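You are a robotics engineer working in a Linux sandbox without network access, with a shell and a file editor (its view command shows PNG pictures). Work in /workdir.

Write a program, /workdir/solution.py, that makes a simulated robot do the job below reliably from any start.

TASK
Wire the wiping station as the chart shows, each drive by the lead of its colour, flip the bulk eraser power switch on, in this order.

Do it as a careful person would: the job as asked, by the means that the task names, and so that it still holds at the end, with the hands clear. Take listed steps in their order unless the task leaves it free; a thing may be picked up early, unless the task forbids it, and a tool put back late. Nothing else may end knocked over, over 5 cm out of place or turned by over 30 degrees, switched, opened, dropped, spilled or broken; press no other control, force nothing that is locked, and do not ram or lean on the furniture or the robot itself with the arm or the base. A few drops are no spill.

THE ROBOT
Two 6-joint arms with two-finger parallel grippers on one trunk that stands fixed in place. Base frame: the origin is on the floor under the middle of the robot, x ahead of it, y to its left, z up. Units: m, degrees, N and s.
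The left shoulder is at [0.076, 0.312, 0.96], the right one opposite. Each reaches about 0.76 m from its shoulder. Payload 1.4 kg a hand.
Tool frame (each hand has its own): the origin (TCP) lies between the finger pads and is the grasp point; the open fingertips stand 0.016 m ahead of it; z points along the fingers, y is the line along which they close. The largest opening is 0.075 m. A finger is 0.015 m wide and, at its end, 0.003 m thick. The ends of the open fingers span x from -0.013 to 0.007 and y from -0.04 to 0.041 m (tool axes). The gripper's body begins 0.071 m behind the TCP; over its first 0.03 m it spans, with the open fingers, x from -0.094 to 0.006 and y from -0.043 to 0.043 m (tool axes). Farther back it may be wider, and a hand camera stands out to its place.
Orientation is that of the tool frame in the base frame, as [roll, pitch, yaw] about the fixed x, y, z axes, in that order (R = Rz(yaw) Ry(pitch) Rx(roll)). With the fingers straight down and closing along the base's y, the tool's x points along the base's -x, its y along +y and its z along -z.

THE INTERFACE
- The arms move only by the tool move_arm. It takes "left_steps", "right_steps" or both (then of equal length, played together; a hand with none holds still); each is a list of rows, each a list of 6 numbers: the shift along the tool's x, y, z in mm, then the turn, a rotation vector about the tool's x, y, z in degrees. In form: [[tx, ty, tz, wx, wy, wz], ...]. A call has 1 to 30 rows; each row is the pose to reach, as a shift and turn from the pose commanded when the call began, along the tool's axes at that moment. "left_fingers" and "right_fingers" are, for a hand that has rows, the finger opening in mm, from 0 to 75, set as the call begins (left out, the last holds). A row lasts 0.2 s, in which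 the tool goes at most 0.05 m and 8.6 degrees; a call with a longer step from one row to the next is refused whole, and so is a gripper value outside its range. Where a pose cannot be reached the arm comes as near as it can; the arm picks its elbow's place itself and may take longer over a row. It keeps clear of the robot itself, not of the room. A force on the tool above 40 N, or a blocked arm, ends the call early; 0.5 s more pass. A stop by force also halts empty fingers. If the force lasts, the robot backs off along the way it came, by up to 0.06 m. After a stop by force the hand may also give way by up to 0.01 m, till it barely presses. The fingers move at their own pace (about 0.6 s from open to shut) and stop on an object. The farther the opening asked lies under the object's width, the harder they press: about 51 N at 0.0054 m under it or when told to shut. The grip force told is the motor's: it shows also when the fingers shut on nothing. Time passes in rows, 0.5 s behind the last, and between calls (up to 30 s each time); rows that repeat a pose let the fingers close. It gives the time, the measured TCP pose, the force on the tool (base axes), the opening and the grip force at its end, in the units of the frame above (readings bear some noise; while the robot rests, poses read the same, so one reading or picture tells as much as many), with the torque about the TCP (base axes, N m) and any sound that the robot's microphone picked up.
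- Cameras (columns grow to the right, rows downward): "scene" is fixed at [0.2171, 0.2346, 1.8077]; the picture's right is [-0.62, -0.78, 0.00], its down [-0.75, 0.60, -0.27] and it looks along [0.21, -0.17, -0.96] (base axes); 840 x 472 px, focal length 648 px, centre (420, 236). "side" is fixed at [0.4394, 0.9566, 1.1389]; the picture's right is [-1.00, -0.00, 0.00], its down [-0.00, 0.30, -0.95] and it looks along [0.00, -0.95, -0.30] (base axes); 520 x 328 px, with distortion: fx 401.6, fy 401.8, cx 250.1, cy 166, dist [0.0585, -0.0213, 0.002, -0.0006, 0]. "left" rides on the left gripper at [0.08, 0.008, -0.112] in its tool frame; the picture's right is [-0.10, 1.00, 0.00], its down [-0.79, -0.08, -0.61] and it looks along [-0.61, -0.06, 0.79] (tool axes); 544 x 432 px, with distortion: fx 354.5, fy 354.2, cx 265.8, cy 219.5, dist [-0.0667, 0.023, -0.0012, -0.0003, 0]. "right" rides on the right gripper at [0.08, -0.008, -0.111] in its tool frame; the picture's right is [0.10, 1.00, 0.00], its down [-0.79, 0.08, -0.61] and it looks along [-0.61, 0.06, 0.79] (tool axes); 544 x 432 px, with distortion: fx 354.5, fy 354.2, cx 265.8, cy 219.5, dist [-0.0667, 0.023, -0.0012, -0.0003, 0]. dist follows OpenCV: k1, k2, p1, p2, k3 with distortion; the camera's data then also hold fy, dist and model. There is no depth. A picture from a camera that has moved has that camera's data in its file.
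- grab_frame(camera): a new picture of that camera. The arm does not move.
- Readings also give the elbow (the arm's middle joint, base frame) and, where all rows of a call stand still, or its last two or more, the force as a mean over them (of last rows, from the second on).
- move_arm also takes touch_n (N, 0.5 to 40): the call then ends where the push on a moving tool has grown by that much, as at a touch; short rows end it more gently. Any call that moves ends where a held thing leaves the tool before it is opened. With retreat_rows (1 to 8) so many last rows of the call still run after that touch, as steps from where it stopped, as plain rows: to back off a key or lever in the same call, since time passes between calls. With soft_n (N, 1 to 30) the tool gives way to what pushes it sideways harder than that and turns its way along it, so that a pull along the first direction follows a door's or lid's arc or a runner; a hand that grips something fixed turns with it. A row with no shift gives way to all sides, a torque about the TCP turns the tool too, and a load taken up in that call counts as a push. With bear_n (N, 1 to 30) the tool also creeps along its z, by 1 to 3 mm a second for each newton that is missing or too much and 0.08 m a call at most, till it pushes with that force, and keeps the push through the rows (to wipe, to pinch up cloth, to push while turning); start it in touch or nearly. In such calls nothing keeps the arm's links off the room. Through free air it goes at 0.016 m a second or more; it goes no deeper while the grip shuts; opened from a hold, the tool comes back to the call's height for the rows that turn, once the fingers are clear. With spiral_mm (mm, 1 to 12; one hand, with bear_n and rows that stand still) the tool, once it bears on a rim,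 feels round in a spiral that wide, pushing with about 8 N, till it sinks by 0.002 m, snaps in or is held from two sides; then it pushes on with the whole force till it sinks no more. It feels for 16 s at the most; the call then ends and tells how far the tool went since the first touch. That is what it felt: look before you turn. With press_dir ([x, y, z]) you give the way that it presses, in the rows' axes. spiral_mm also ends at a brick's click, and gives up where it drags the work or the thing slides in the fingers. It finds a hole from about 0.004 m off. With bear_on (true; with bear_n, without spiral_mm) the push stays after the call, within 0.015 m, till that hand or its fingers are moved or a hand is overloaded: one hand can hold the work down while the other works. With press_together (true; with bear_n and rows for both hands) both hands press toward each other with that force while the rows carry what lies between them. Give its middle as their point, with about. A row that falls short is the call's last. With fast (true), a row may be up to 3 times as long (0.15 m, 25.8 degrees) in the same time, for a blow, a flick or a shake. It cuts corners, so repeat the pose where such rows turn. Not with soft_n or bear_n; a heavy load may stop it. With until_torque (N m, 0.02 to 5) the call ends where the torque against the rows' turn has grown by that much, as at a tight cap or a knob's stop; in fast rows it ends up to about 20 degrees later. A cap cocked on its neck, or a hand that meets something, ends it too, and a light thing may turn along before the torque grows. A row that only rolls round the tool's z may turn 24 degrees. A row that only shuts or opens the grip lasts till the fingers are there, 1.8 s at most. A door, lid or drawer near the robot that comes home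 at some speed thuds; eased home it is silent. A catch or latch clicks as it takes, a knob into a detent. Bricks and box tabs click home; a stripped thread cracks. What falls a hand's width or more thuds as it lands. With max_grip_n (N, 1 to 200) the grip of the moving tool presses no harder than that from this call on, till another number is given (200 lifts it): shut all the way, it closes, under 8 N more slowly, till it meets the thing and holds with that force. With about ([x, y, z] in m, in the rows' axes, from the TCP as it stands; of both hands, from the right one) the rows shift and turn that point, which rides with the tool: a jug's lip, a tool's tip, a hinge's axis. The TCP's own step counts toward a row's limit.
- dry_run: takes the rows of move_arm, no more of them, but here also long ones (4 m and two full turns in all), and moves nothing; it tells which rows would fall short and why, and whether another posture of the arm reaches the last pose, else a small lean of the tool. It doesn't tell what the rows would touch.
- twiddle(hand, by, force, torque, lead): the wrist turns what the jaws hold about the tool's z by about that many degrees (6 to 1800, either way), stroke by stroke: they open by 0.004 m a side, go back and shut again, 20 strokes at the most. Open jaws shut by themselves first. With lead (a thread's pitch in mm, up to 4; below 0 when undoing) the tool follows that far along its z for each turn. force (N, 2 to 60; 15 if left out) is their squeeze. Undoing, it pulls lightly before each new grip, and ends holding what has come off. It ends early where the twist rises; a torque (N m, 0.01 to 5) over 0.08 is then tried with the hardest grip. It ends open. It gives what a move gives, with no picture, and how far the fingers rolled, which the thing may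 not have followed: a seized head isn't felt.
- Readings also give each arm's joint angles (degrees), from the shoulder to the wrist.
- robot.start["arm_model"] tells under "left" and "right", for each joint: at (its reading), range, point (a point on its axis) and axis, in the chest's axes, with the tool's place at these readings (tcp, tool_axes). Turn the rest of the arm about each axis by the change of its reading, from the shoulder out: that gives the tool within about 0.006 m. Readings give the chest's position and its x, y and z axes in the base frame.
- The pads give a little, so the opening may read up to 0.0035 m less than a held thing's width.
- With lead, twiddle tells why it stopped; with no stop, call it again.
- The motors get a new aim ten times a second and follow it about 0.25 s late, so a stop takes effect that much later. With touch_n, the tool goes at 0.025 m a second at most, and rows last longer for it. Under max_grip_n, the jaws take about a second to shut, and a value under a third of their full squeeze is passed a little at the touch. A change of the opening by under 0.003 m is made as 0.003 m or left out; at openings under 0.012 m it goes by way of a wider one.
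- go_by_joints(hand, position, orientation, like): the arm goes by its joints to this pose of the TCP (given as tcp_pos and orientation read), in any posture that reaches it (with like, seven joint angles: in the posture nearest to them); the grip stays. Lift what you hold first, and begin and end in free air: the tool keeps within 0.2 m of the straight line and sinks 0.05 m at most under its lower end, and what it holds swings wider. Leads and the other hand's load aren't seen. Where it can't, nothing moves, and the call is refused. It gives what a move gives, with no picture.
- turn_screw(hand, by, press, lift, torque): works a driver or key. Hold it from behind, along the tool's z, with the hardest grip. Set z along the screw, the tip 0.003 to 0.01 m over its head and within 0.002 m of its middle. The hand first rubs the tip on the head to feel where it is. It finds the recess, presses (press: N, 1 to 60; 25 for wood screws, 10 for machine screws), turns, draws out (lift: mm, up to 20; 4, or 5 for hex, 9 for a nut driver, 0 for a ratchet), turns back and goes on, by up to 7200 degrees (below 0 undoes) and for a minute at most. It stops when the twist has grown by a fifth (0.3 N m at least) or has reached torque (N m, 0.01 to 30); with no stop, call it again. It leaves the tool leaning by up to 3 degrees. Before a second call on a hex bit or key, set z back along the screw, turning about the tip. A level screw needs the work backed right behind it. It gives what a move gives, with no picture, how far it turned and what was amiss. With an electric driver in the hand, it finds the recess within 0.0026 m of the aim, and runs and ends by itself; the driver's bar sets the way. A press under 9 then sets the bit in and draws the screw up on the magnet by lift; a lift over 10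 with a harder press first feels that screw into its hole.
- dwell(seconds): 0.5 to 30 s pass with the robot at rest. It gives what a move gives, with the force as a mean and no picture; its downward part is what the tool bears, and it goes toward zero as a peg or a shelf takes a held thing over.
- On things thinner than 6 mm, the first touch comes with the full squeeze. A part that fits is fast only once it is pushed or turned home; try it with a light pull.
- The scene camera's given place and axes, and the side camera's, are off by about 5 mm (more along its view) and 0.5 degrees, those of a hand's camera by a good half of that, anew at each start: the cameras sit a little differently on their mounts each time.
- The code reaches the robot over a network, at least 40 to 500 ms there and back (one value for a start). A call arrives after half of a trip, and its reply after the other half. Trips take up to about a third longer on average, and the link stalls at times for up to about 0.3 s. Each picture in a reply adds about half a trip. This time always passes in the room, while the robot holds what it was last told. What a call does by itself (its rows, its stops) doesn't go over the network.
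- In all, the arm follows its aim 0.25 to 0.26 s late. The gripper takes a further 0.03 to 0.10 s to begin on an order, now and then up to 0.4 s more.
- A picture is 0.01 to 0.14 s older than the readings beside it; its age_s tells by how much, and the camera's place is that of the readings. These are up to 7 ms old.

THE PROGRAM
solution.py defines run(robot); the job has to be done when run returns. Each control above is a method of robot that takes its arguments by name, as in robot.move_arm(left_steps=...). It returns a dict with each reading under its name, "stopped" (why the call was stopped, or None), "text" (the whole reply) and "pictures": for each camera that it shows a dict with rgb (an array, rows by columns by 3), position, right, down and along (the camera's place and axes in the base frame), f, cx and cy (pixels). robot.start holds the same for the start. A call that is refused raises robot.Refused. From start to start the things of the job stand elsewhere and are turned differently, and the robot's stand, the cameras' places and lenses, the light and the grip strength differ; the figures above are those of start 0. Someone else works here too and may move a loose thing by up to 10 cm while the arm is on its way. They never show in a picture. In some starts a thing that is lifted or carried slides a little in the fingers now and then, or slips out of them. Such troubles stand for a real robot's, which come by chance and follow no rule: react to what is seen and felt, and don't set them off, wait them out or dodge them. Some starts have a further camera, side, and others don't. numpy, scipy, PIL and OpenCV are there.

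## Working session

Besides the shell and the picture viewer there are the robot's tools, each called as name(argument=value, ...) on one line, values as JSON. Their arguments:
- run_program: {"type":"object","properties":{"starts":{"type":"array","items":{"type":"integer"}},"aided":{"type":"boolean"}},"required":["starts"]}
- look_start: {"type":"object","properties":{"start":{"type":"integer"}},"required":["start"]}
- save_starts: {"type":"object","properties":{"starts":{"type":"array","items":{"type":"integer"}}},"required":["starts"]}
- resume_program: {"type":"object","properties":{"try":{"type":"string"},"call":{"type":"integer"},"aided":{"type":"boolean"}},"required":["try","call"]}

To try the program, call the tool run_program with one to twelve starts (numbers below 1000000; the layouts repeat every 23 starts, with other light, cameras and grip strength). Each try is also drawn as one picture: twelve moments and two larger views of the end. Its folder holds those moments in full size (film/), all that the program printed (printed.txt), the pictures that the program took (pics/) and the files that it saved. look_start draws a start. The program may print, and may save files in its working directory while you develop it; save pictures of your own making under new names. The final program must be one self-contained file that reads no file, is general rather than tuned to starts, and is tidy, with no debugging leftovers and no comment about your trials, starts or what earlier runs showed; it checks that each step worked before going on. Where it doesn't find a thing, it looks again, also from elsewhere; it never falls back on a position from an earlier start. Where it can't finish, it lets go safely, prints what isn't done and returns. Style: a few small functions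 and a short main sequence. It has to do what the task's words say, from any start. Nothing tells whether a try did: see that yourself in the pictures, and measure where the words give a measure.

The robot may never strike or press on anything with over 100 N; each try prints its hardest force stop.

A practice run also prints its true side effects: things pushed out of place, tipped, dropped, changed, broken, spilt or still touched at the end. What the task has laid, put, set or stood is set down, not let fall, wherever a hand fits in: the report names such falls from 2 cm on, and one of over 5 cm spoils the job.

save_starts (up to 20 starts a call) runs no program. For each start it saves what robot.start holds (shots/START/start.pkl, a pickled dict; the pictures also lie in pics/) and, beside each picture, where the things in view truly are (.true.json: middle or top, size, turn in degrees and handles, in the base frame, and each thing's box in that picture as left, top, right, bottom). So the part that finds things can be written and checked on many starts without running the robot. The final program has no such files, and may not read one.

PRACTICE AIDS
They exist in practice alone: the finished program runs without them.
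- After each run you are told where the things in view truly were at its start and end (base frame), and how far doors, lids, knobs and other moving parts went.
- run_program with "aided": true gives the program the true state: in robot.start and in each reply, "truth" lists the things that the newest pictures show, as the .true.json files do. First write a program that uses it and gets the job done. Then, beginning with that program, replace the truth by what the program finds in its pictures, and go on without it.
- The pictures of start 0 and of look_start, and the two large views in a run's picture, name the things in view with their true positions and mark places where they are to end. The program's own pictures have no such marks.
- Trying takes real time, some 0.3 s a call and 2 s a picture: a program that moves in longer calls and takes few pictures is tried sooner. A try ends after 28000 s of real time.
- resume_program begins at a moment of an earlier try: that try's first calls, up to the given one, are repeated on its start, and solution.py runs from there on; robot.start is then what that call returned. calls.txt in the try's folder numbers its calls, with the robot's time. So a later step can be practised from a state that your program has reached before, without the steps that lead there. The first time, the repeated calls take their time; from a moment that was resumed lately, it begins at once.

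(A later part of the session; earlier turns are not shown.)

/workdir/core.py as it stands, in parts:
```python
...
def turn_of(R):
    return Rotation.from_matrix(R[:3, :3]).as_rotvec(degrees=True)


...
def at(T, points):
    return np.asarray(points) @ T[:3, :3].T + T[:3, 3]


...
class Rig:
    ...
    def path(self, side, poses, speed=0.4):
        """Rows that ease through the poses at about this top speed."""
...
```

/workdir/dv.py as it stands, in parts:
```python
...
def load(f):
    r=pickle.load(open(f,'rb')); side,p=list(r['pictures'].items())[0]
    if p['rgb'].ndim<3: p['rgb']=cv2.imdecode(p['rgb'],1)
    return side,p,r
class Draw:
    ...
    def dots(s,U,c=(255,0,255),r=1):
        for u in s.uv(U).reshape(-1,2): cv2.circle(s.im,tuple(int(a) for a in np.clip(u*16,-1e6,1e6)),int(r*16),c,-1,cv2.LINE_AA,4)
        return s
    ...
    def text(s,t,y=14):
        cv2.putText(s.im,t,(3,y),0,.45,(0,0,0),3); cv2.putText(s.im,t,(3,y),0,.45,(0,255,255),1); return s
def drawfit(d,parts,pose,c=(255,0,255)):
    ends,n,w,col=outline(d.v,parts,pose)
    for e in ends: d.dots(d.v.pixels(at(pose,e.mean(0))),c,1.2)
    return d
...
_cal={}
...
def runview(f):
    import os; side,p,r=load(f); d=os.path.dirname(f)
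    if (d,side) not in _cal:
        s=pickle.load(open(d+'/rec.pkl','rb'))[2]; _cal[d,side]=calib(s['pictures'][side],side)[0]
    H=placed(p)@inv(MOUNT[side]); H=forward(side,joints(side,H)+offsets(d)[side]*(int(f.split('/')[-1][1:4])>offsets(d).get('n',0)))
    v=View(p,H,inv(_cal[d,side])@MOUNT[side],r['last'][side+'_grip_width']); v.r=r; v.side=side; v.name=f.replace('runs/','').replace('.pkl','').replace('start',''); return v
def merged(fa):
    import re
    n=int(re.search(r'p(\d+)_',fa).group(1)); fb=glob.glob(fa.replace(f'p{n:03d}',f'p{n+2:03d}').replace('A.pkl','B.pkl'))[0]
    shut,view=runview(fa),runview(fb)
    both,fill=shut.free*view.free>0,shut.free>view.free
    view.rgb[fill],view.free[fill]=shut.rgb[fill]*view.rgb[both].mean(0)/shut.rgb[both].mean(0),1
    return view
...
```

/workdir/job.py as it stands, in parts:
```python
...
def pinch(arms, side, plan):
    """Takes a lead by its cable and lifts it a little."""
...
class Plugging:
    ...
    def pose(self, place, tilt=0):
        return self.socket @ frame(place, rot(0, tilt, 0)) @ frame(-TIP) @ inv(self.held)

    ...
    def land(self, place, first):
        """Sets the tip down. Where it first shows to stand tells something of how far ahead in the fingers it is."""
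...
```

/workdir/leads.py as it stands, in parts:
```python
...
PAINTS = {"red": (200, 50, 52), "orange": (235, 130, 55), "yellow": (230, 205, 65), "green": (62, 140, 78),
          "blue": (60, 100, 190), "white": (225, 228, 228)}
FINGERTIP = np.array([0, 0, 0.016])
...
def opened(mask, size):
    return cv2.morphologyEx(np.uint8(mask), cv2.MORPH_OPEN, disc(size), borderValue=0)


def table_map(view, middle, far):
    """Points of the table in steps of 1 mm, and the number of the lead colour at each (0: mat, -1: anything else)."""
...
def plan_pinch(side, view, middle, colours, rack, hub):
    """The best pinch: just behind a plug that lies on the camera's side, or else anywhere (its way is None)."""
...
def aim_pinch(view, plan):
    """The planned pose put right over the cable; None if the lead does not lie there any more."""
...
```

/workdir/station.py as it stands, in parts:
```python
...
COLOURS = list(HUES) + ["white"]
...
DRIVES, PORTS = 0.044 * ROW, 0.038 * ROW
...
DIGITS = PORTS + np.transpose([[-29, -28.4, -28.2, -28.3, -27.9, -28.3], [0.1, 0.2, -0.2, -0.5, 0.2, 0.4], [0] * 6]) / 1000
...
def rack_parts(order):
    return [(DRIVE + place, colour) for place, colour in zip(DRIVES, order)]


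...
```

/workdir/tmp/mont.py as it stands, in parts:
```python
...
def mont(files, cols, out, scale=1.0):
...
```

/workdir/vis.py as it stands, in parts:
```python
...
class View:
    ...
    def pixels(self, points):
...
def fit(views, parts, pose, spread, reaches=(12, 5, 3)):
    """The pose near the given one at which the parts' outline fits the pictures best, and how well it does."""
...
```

View /workdir/tmp/a.png

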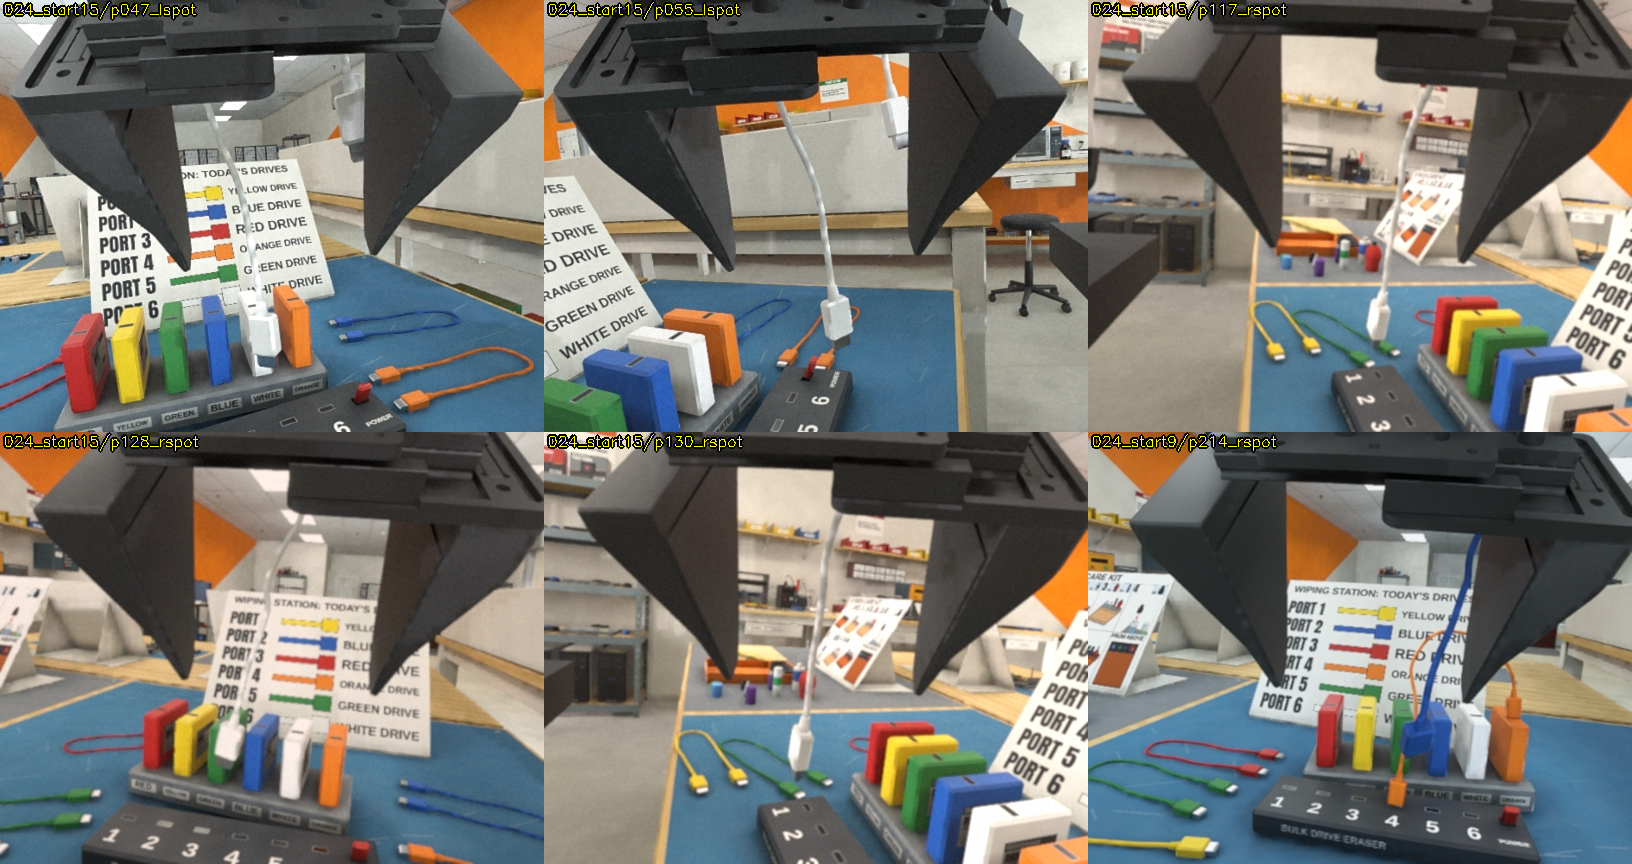

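```bash
cd /workdir && ls runs/024_start2/ | sed -n 18,32p | tr '\n' ' '; cat > tmp/l4.py <<'EOF'
import sys; sys.path.insert(0,'/workdir')
from dv import *
from leads import *
d='runs/024_start2'; ck=pickle.load(open(glob.glob(d+'/c085_done.pkl')[0],'rb')); st=ck[1][0]
fa=sorted(glob.glob(d+'/p*pick_leadA.pkl'))[1]; fp=sorted(glob.glob(d+'/p*pinch.pkl'))[1]
v=merged(fa); plan=plan_pinch('left',v,[.52,.27,st['table']+.003],['red','yellow'],st['rack'],st['rack']@st['hub'])
print(plan.colour,plan.pose[:3,3],len(plan.lead)); lab=plan_pinch.dbg[3]; rgb=table_map.dbg
w=runview(fp); print(aim_pinch(w,plan)); spot=at(plan.pose,FINGERTIP); P,L=table_map(w,spot+[0,0,.003],.14); cable=P[opened(L==1,2)>0]
print(len(cable),np.percentile(cKDTree(plan.lead[:,:2]).query(cable[:,:2])[0],(50,80,95)))
pal=np.array([(40,40,40)]+[PAINTS[c] for c in COLOURS]+[(128,0,128)],'u1')
f=lambda a:np.ascontiguousarray(np.clip(a,0,255).astype('u1')[::-1,::-1,::-1])
mont([f(v.rgb),f(rgb),f(pal[lab]),f(w.rgb),f(table_map.dbg),f(pal[L])],3,'tmp/a.png',.9)
EOF
python3 tmp/l4.py
```

```text
p024_rsights.pkl p027_lpick_leadA.pkl p029_lpick_leadB.pkl p031_lpinch.pkl p040_rspot.pkl p043_rspot.pkl p045_rspot.pkl p048_rcatch.pkl p053_lspot.pkl p055_lspot.pkl p058_lcatch.pkl p061_lgauge.pkl p063_lgauge.pkl p065_lland.pkl p067_ldraw_back.pkl red [0.6565 0.3604 0.7571] 2559
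None
1489 [0.0081 0.0272 0.0409]
```

View /workdir/tmp/a.png

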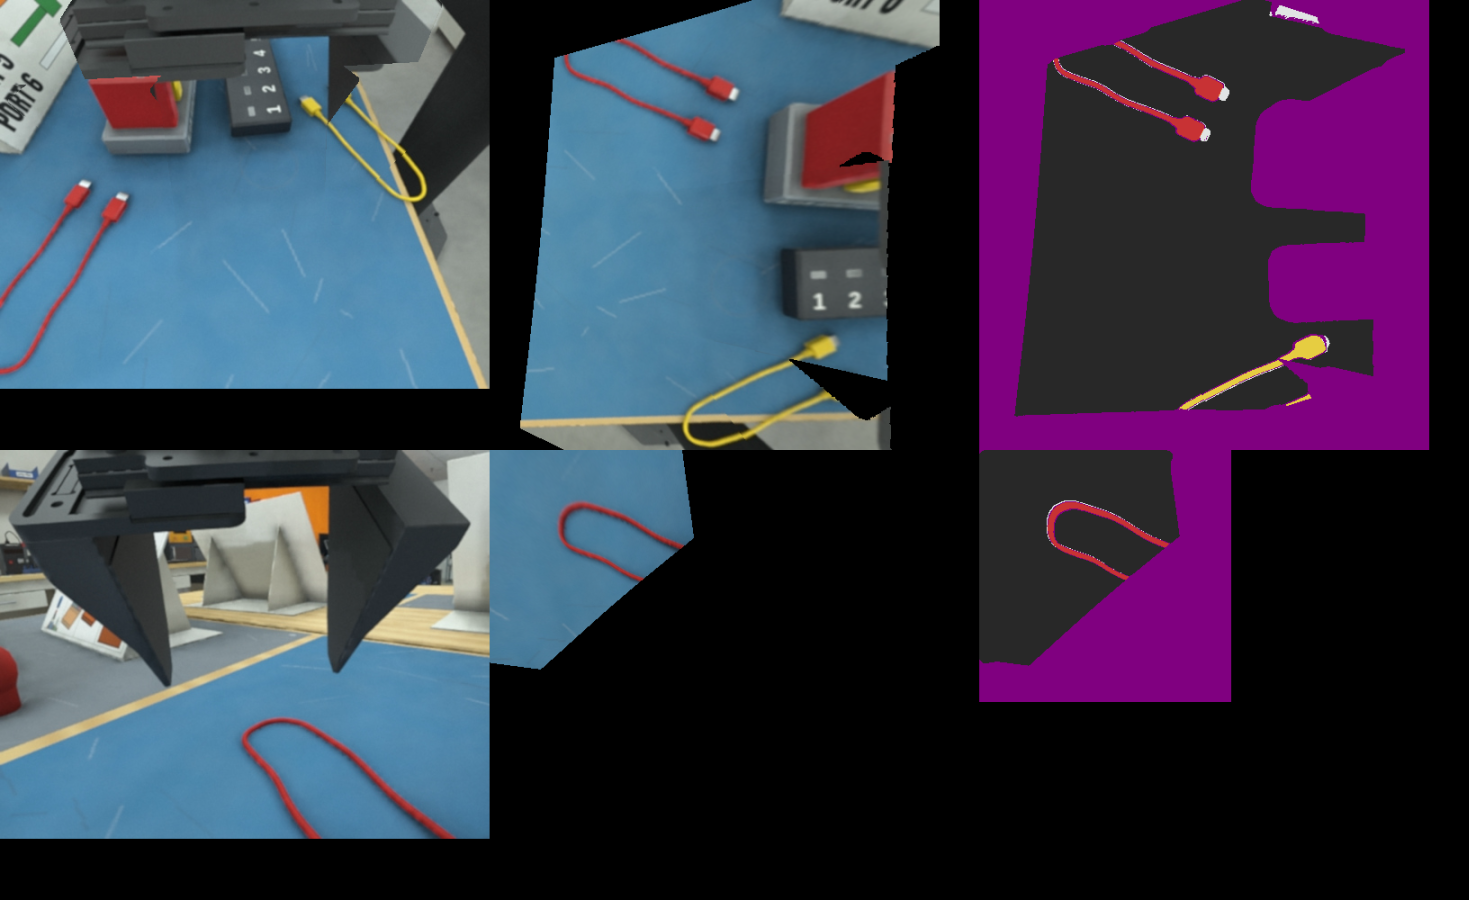

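```bash
cd /workdir && cat > tmp/h2.py <<'EOF'
import sys; sys.path.insert(0,'/workdir')
from dv import *
from station import *
ims=[]
for n,k in ((9,140),(9,183),(7,234),(2,183),(8,213),(15,239)):
    d=f'runs/024_start{n}'; st=pickle.load(open(glob.glob(d+'/c*_cal.pkl')[0],'rb'))[1][0]
    f=[f for f in sorted(glob.glob(d+'/p*land.pkl')) if int(f.split('/p')[1][:3])>=k][0]; v=runview(f)
    rack,q=fit([v],rack_parts(st['drives']),st['rack'],[.005]*3+[1.5]*3,(30,15,8,3)); H=rack@st['hub']
    D=Draw(v,2); drawfit(D,rack_parts(st['drives']),rack); D.dots(v.pixels(at(H,DIGITS)),(0,255,0),2).dots(v.pixels(at(H,PORTS)),(0,255,255),2)
    D.im=D.im[200:720,100:1000].copy(); D.text(f"{v.name} q{q:.2f} {turn_of(rack).round(1)}"); ims.append(D.im)
mont(ims,2,'tmp/a.png',1)
EOF
python3 tmp/h2.py
```

```text
(no output)
```

View /workdir/tmp/a.png

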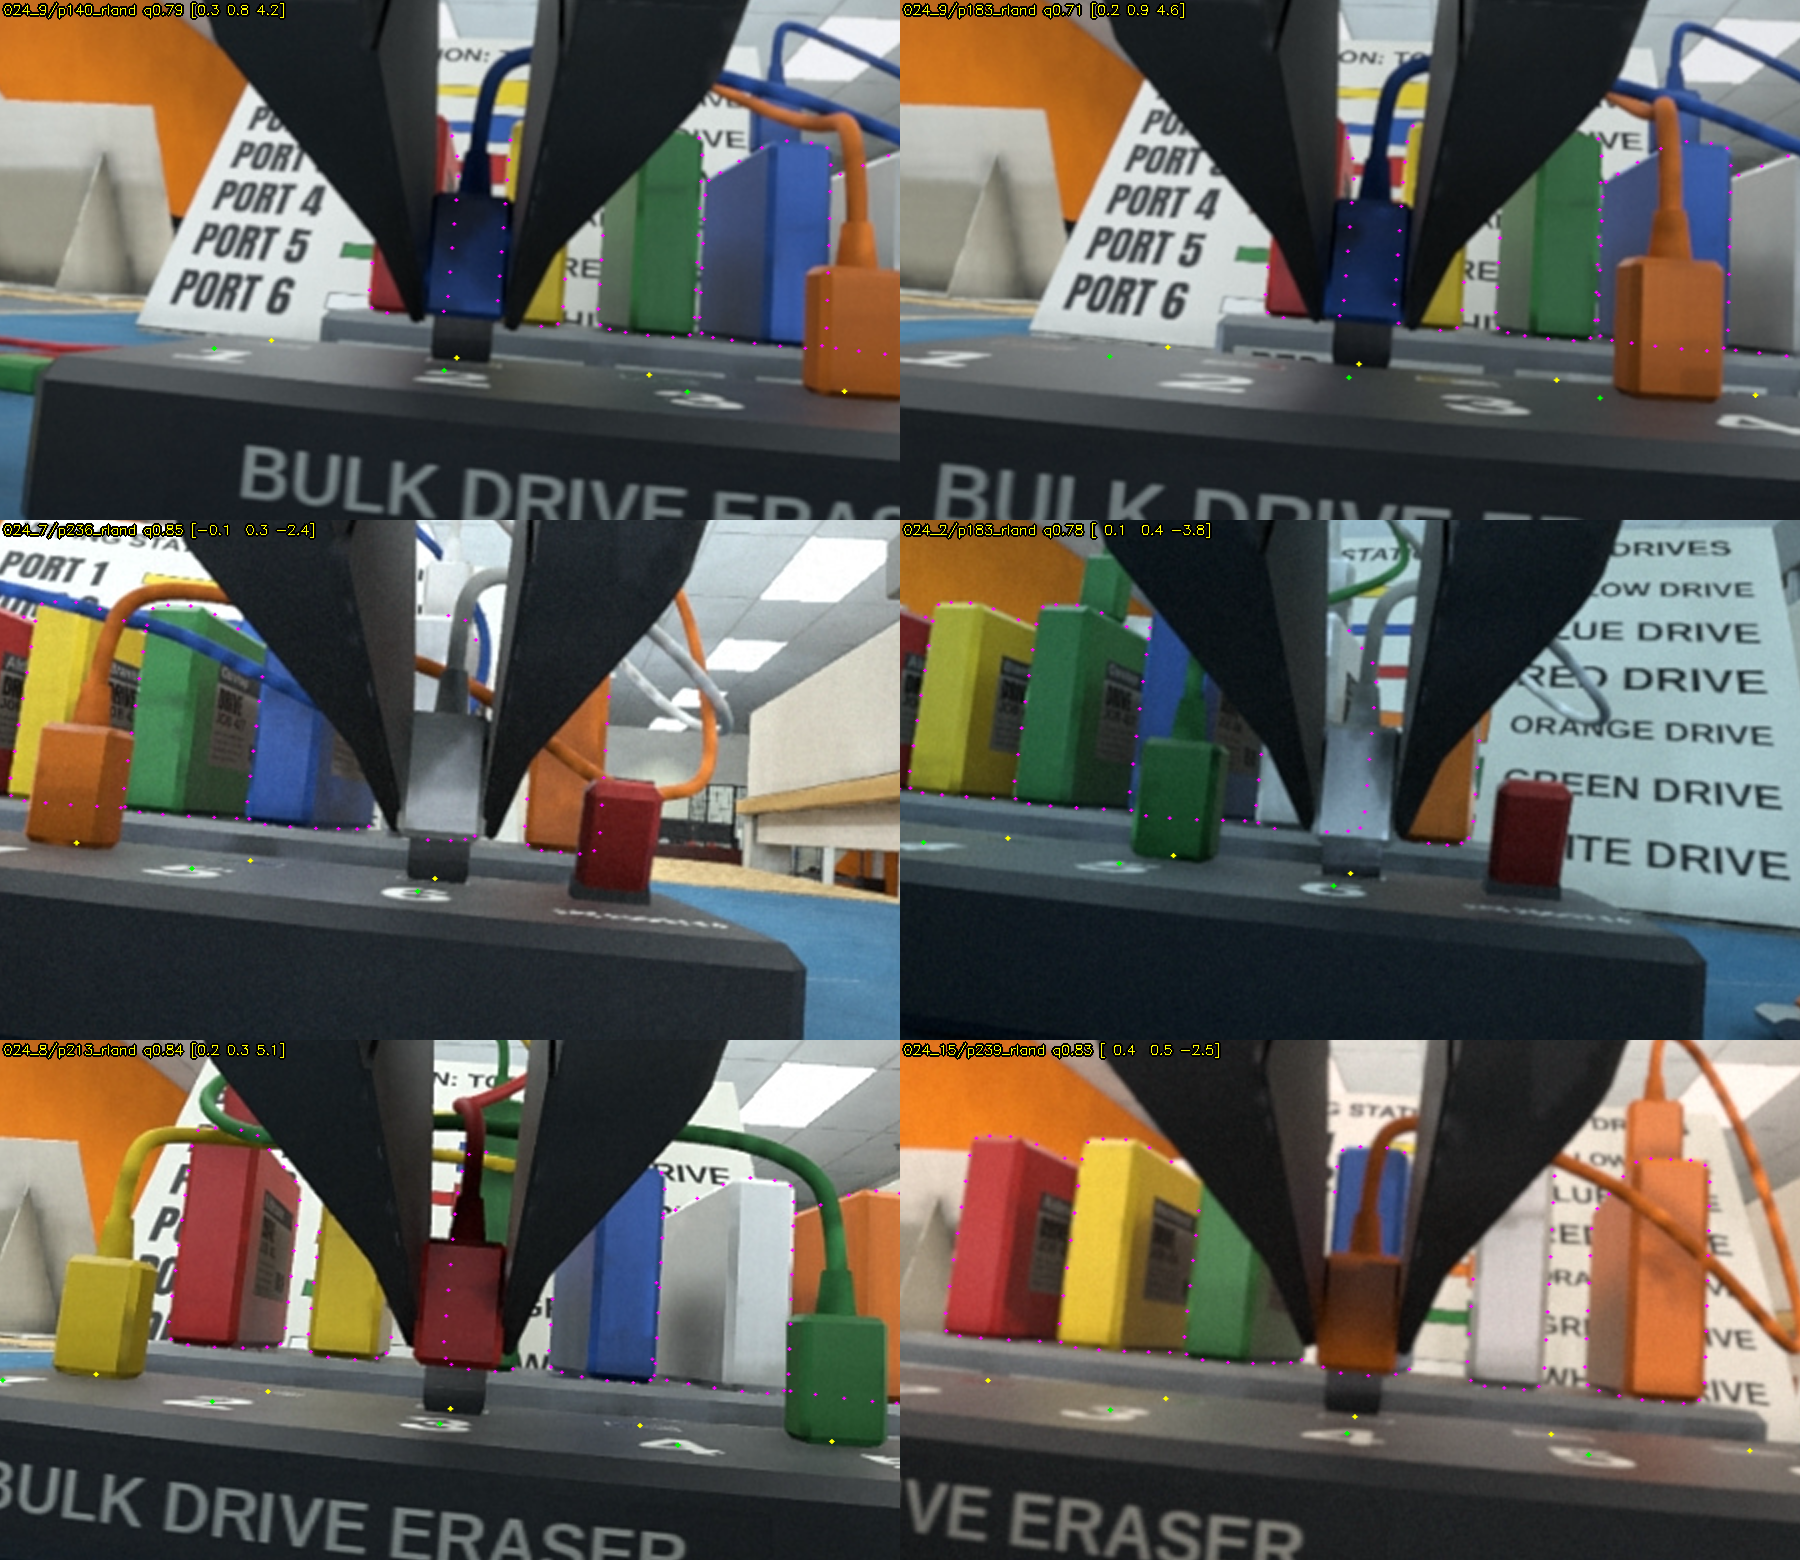

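```bash
cd /workdir; ls; wc -l core.py vis.py station.py leads.py plug.py chart.py job.py devx.py assemble.py
```

```text
__pycache__
assemble.py
chart.py
core.py
dev.py
dev2.py
dev3.py
devx.py
dv.py
job.py
kin.py
leads.py
old
pics
plug.py
runs
shots
solution.py
start0
station.py
tmp
vis.py
  177 core.py
  138 vis.py
   94 station.py
  108 leads.py
   86 plug.py
   32 chart.py
  606 job.py
   46 devx.py
   17 assemble.py
 1304 total
```

```bash
cd /workdir; cat core.py
```

```text
from contextlib import suppress
import numpy as np
import cv2
from scipy.spatial.transform import Rotation

SIDES = ("left", "right")
SIGN = {"left": 1, "right": -1}
OTHER = {"left": "right", "right": "left"}
TABLE = 0.74


def rot(*degrees):
    return Rotation.from_rotvec(np.ravel(degrees), degrees=True).as_matrix()


def turn_of(R):
    return Rotation.from_matrix(R[:3, :3]).as_rotvec(degrees=True)


def frame(p=(0, 0, 0), R=np.eye(3)):
    T = np.eye(4)
    T[:3, :3], T[:3, 3] = R, p
    return T


def at(T, points):
    return np.asarray(points) @ T[:3, :3].T + T[:3, 3]


def up(T, dz):
    return frame([0, 0, dz]) @ T


inv = np.linalg.inv
norm = np.linalg.norm
DOWN = np.diag([-1.0, 1, -1])


def tool(p, yaw, lean):
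    """Tool pose with the fingers leaning from straight down toward the heading yaw."""
    return frame(p, rot(0, 0, yaw) @ rot(0, -lean, 0) @ DOWN)


WRIST = np.array([-0.044, 0, -0.1663])
UPPER, FORE, NECK = 0.264, np.array([0.245, 0, 0.06]), 0.074
BEND = np.degrees(np.arctan2(FORE[2], FORE[0]))
LOW = np.array([-140, -88, BEND, -88, -88, -118])
HIGH = np.array([140, 118, 175, 88, 88, 118])
STIFFNESS = np.array([80, 80, 80, 10, 10, 10])
FRICTION = np.array([0.35, 0.7, 1.0, 1.55, 1.2, 1.35])
STICTION = np.array([0.45, 1.1, -1.0, 1.1, 0.9, 1.2])


def base(side):
    return np.array([0.06, 0.3 * SIGN[side], 0.96])


def forward(side, q):
    fore, neck = q[1] + q[2] - 90, q[1] + q[2] + q[3] - 180
    wrist = [0.02, 0, 0] + rot(0, q[1], 0)[:, 2] * UPPER + rot(0, fore, 0) @ FORE - rot(0, neck, 0)[:, 2] * NECK
    R = Rotation.from_euler("ZYX", [q[0], neck, q[4]], degrees=True).as_matrix() @ rot(0, 0, q[5]) @ DOWN
    return frame(base(side) + rot(0, 0, q[0]) @ wrist - R @ WRIST, R)


def joints(side, T):
    """Joint angles for a tool pose; where it is too far away, those of the stretched arm."""
    wrist = at(T, WRIST) - base(side)
    pan = np.degrees(np.arctan2(wrist[1], wrist[0]))
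    neck, roll, spin = Rotation.from_matrix(rot(0, 0, -pan) @ T[:3, :3] @ DOWN).as_euler("YXZ")
    out, high = np.hypot(*wrist[:2]) - 0.02 + NECK * np.sin(neck), wrist[2] + NECK * np.cos(neck)
    fore = norm(FORE)
    cos = np.clip((out ** 2 + high ** 2 - UPPER ** 2 - fore ** 2) / (2 * UPPER * fore), -1, 0.997)
    elbow = np.arccos(cos)
    lift = np.arctan2(out, high) - np.arctan2(fore * np.sin(elbow), UPPER + fore * cos)
    return np.r_[pan, np.degrees([lift, elbow, neck - lift - elbow, roll, spin]) + [0, BEND, 180 - BEND, 0, 0]]


def slack(side, T):
    """Degrees left to the nearest joint limit."""
    q = joints(side, T)
    return np.minimum(q - LOW, HIGH - q).min()


def pushing(side, T, point, force):
    """Joint aims with which the soft arm stays at T and exerts force at a point of the tool."""
    q = joints(side, T)
    lever = [(at(forward(side, q + 0.01 * e), point) - at(T, point)) / np.radians(0.01) for e in np.eye(6)]
    return q + np.degrees(np.array(lever) @ force / STIFFNESS)


def read_pose(state, side):
    return frame(state[side + "_tcp_pos"], Rotation.from_euler("xyz", state[side + "_orientation"], degrees=True).as_matrix())


class Rig:
    """The robot, with how far its joints lie off their readings, and the joint angles that each arm was last told."""

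    def __init__(self, robot):
        self.robot, self.state, self.aim, self.heard = robot, robot.start, {}, ""
        self.offset = {side: np.zeros(6) for side in SIDES}
        for side in SIDES:
            self.anchor(side)

    def correct(self, offsets):
        self.aim = {side: self.aim[side] - self.offset[side] + offsets[side] for side in SIDES}
        self.offset = offsets

    def corrected(self, side, T):
        return forward(side, joints(side, T) + self.offset[side])

    def pose(self, side):
        return self.corrected(side, read_pose(self.state, side))

    def aimed(self, side):
        return forward(side, self.aim[side])

    def width(self, side):
        return self.state[side + "_grip_width"]

    def anchor(self, side):
        """Tells the arm to be where it is, so that its aim is known."""
        self.aim[side] = joints(side, self.pose(side))
        with suppress(self.robot.Refused):
            self.state = self.robot.go_by_joints(hand=side, position=self.state[side + "_tcp_pos"],
                                                 orientation=self.state[side + "_orientation"])

    def steps(self, side, rows):
        """The arm's own form of rows of joint angles, of which the last becomes its aim."""
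        told = np.clip(np.array(rows) - self.offset[side], LOW + [1, 1, 3, 1, 1, 1], HIGH - 1)
        begin, self.aim[side] = forward(side, self.aim[side] - self.offset[side]), told[-1] + self.offset[side]
        return [np.r_[S[:3, 3] * 1000, turn_of(S)].tolist() for S in (inv(begin) @ forward(side, q) for q in told)]

    def play(self, paths, fingers=None):
        """Runs rows of joint angles for one or both arms; False if the robot stopped early."""
        count = max(map(len, paths.values()))
        for first in range(0, count, 30):
            call = {side + "_fingers": mm for side, mm in (fingers or {}).items() if first == 0}
            for side, path in paths.items():
                call[side + "_steps"] = self.steps(side, (list(path) + [path[-1]] * count)[first:min(first + 30, count)])
            try:
                self.state = self.robot.move_arm(fast=True, **call)
            except self.robot.Refused:
                self.state = dict(self.state, stopped="refused", heard=None)
            self.heard += str(self.state.get("heard") or "")
            if self.state["stopped"] or "out of reach" in self.state["text"]:
                for side in paths:
                    self.anchor(side)
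                return False
        return True

    def path(self, side, poses, speed=0.4):
        """Rows that ease through the poses at about this top speed."""
        knots = np.array([self.aim[side]] + [joints(side, T) for T in poses])
        fine = np.concatenate([np.linspace(a, b, 12, endpoint=False) for a, b in zip(knots, knots[1:])] + [knots[-1:]])
        places = [forward(side, q) for q in fine]
        steps = [max(norm(a[:3, 3] - b[:3, 3]), norm(turn_of(inv(a) @ b)) * 0.0055, 1e-6)
                 for a, b in zip(places, places[1:])]
        way = np.r_[0, np.cumsum(steps)]
        count = int(np.ceil(way[-1] / (0.2 * speed) * 1.3))
        t = np.arange(1, count + 1) / count
        done = (t - 0.3 * np.sin(2 * np.pi * t) / (2 * np.pi)) * way[-1]
        return list(np.array([np.interp(done, way, q) for q in fine.T]).T)

    def move(self, side, *poses, speed=0.4, fingers=None, settle=False):
        rows = self.path(side, poses, speed)
        if settle:
            rows += shake(rows[-1])
        return self.play({side: rows}, None if fingers is None else {side: fingers})

    def grip(self, side, mm):
        self.play({side: [self.aim[side]]}, {side: mm})
        return self.width(side)


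def shake(q):
    """A dying shake about q, which frees the joints from their stiction."""
    return [q + a * STICTION for a in (1.4, 1.4, -1.2, -1.2, 1.0, 1.0, -0.8, -0.8, 0.6, 0.6, 0)]
```

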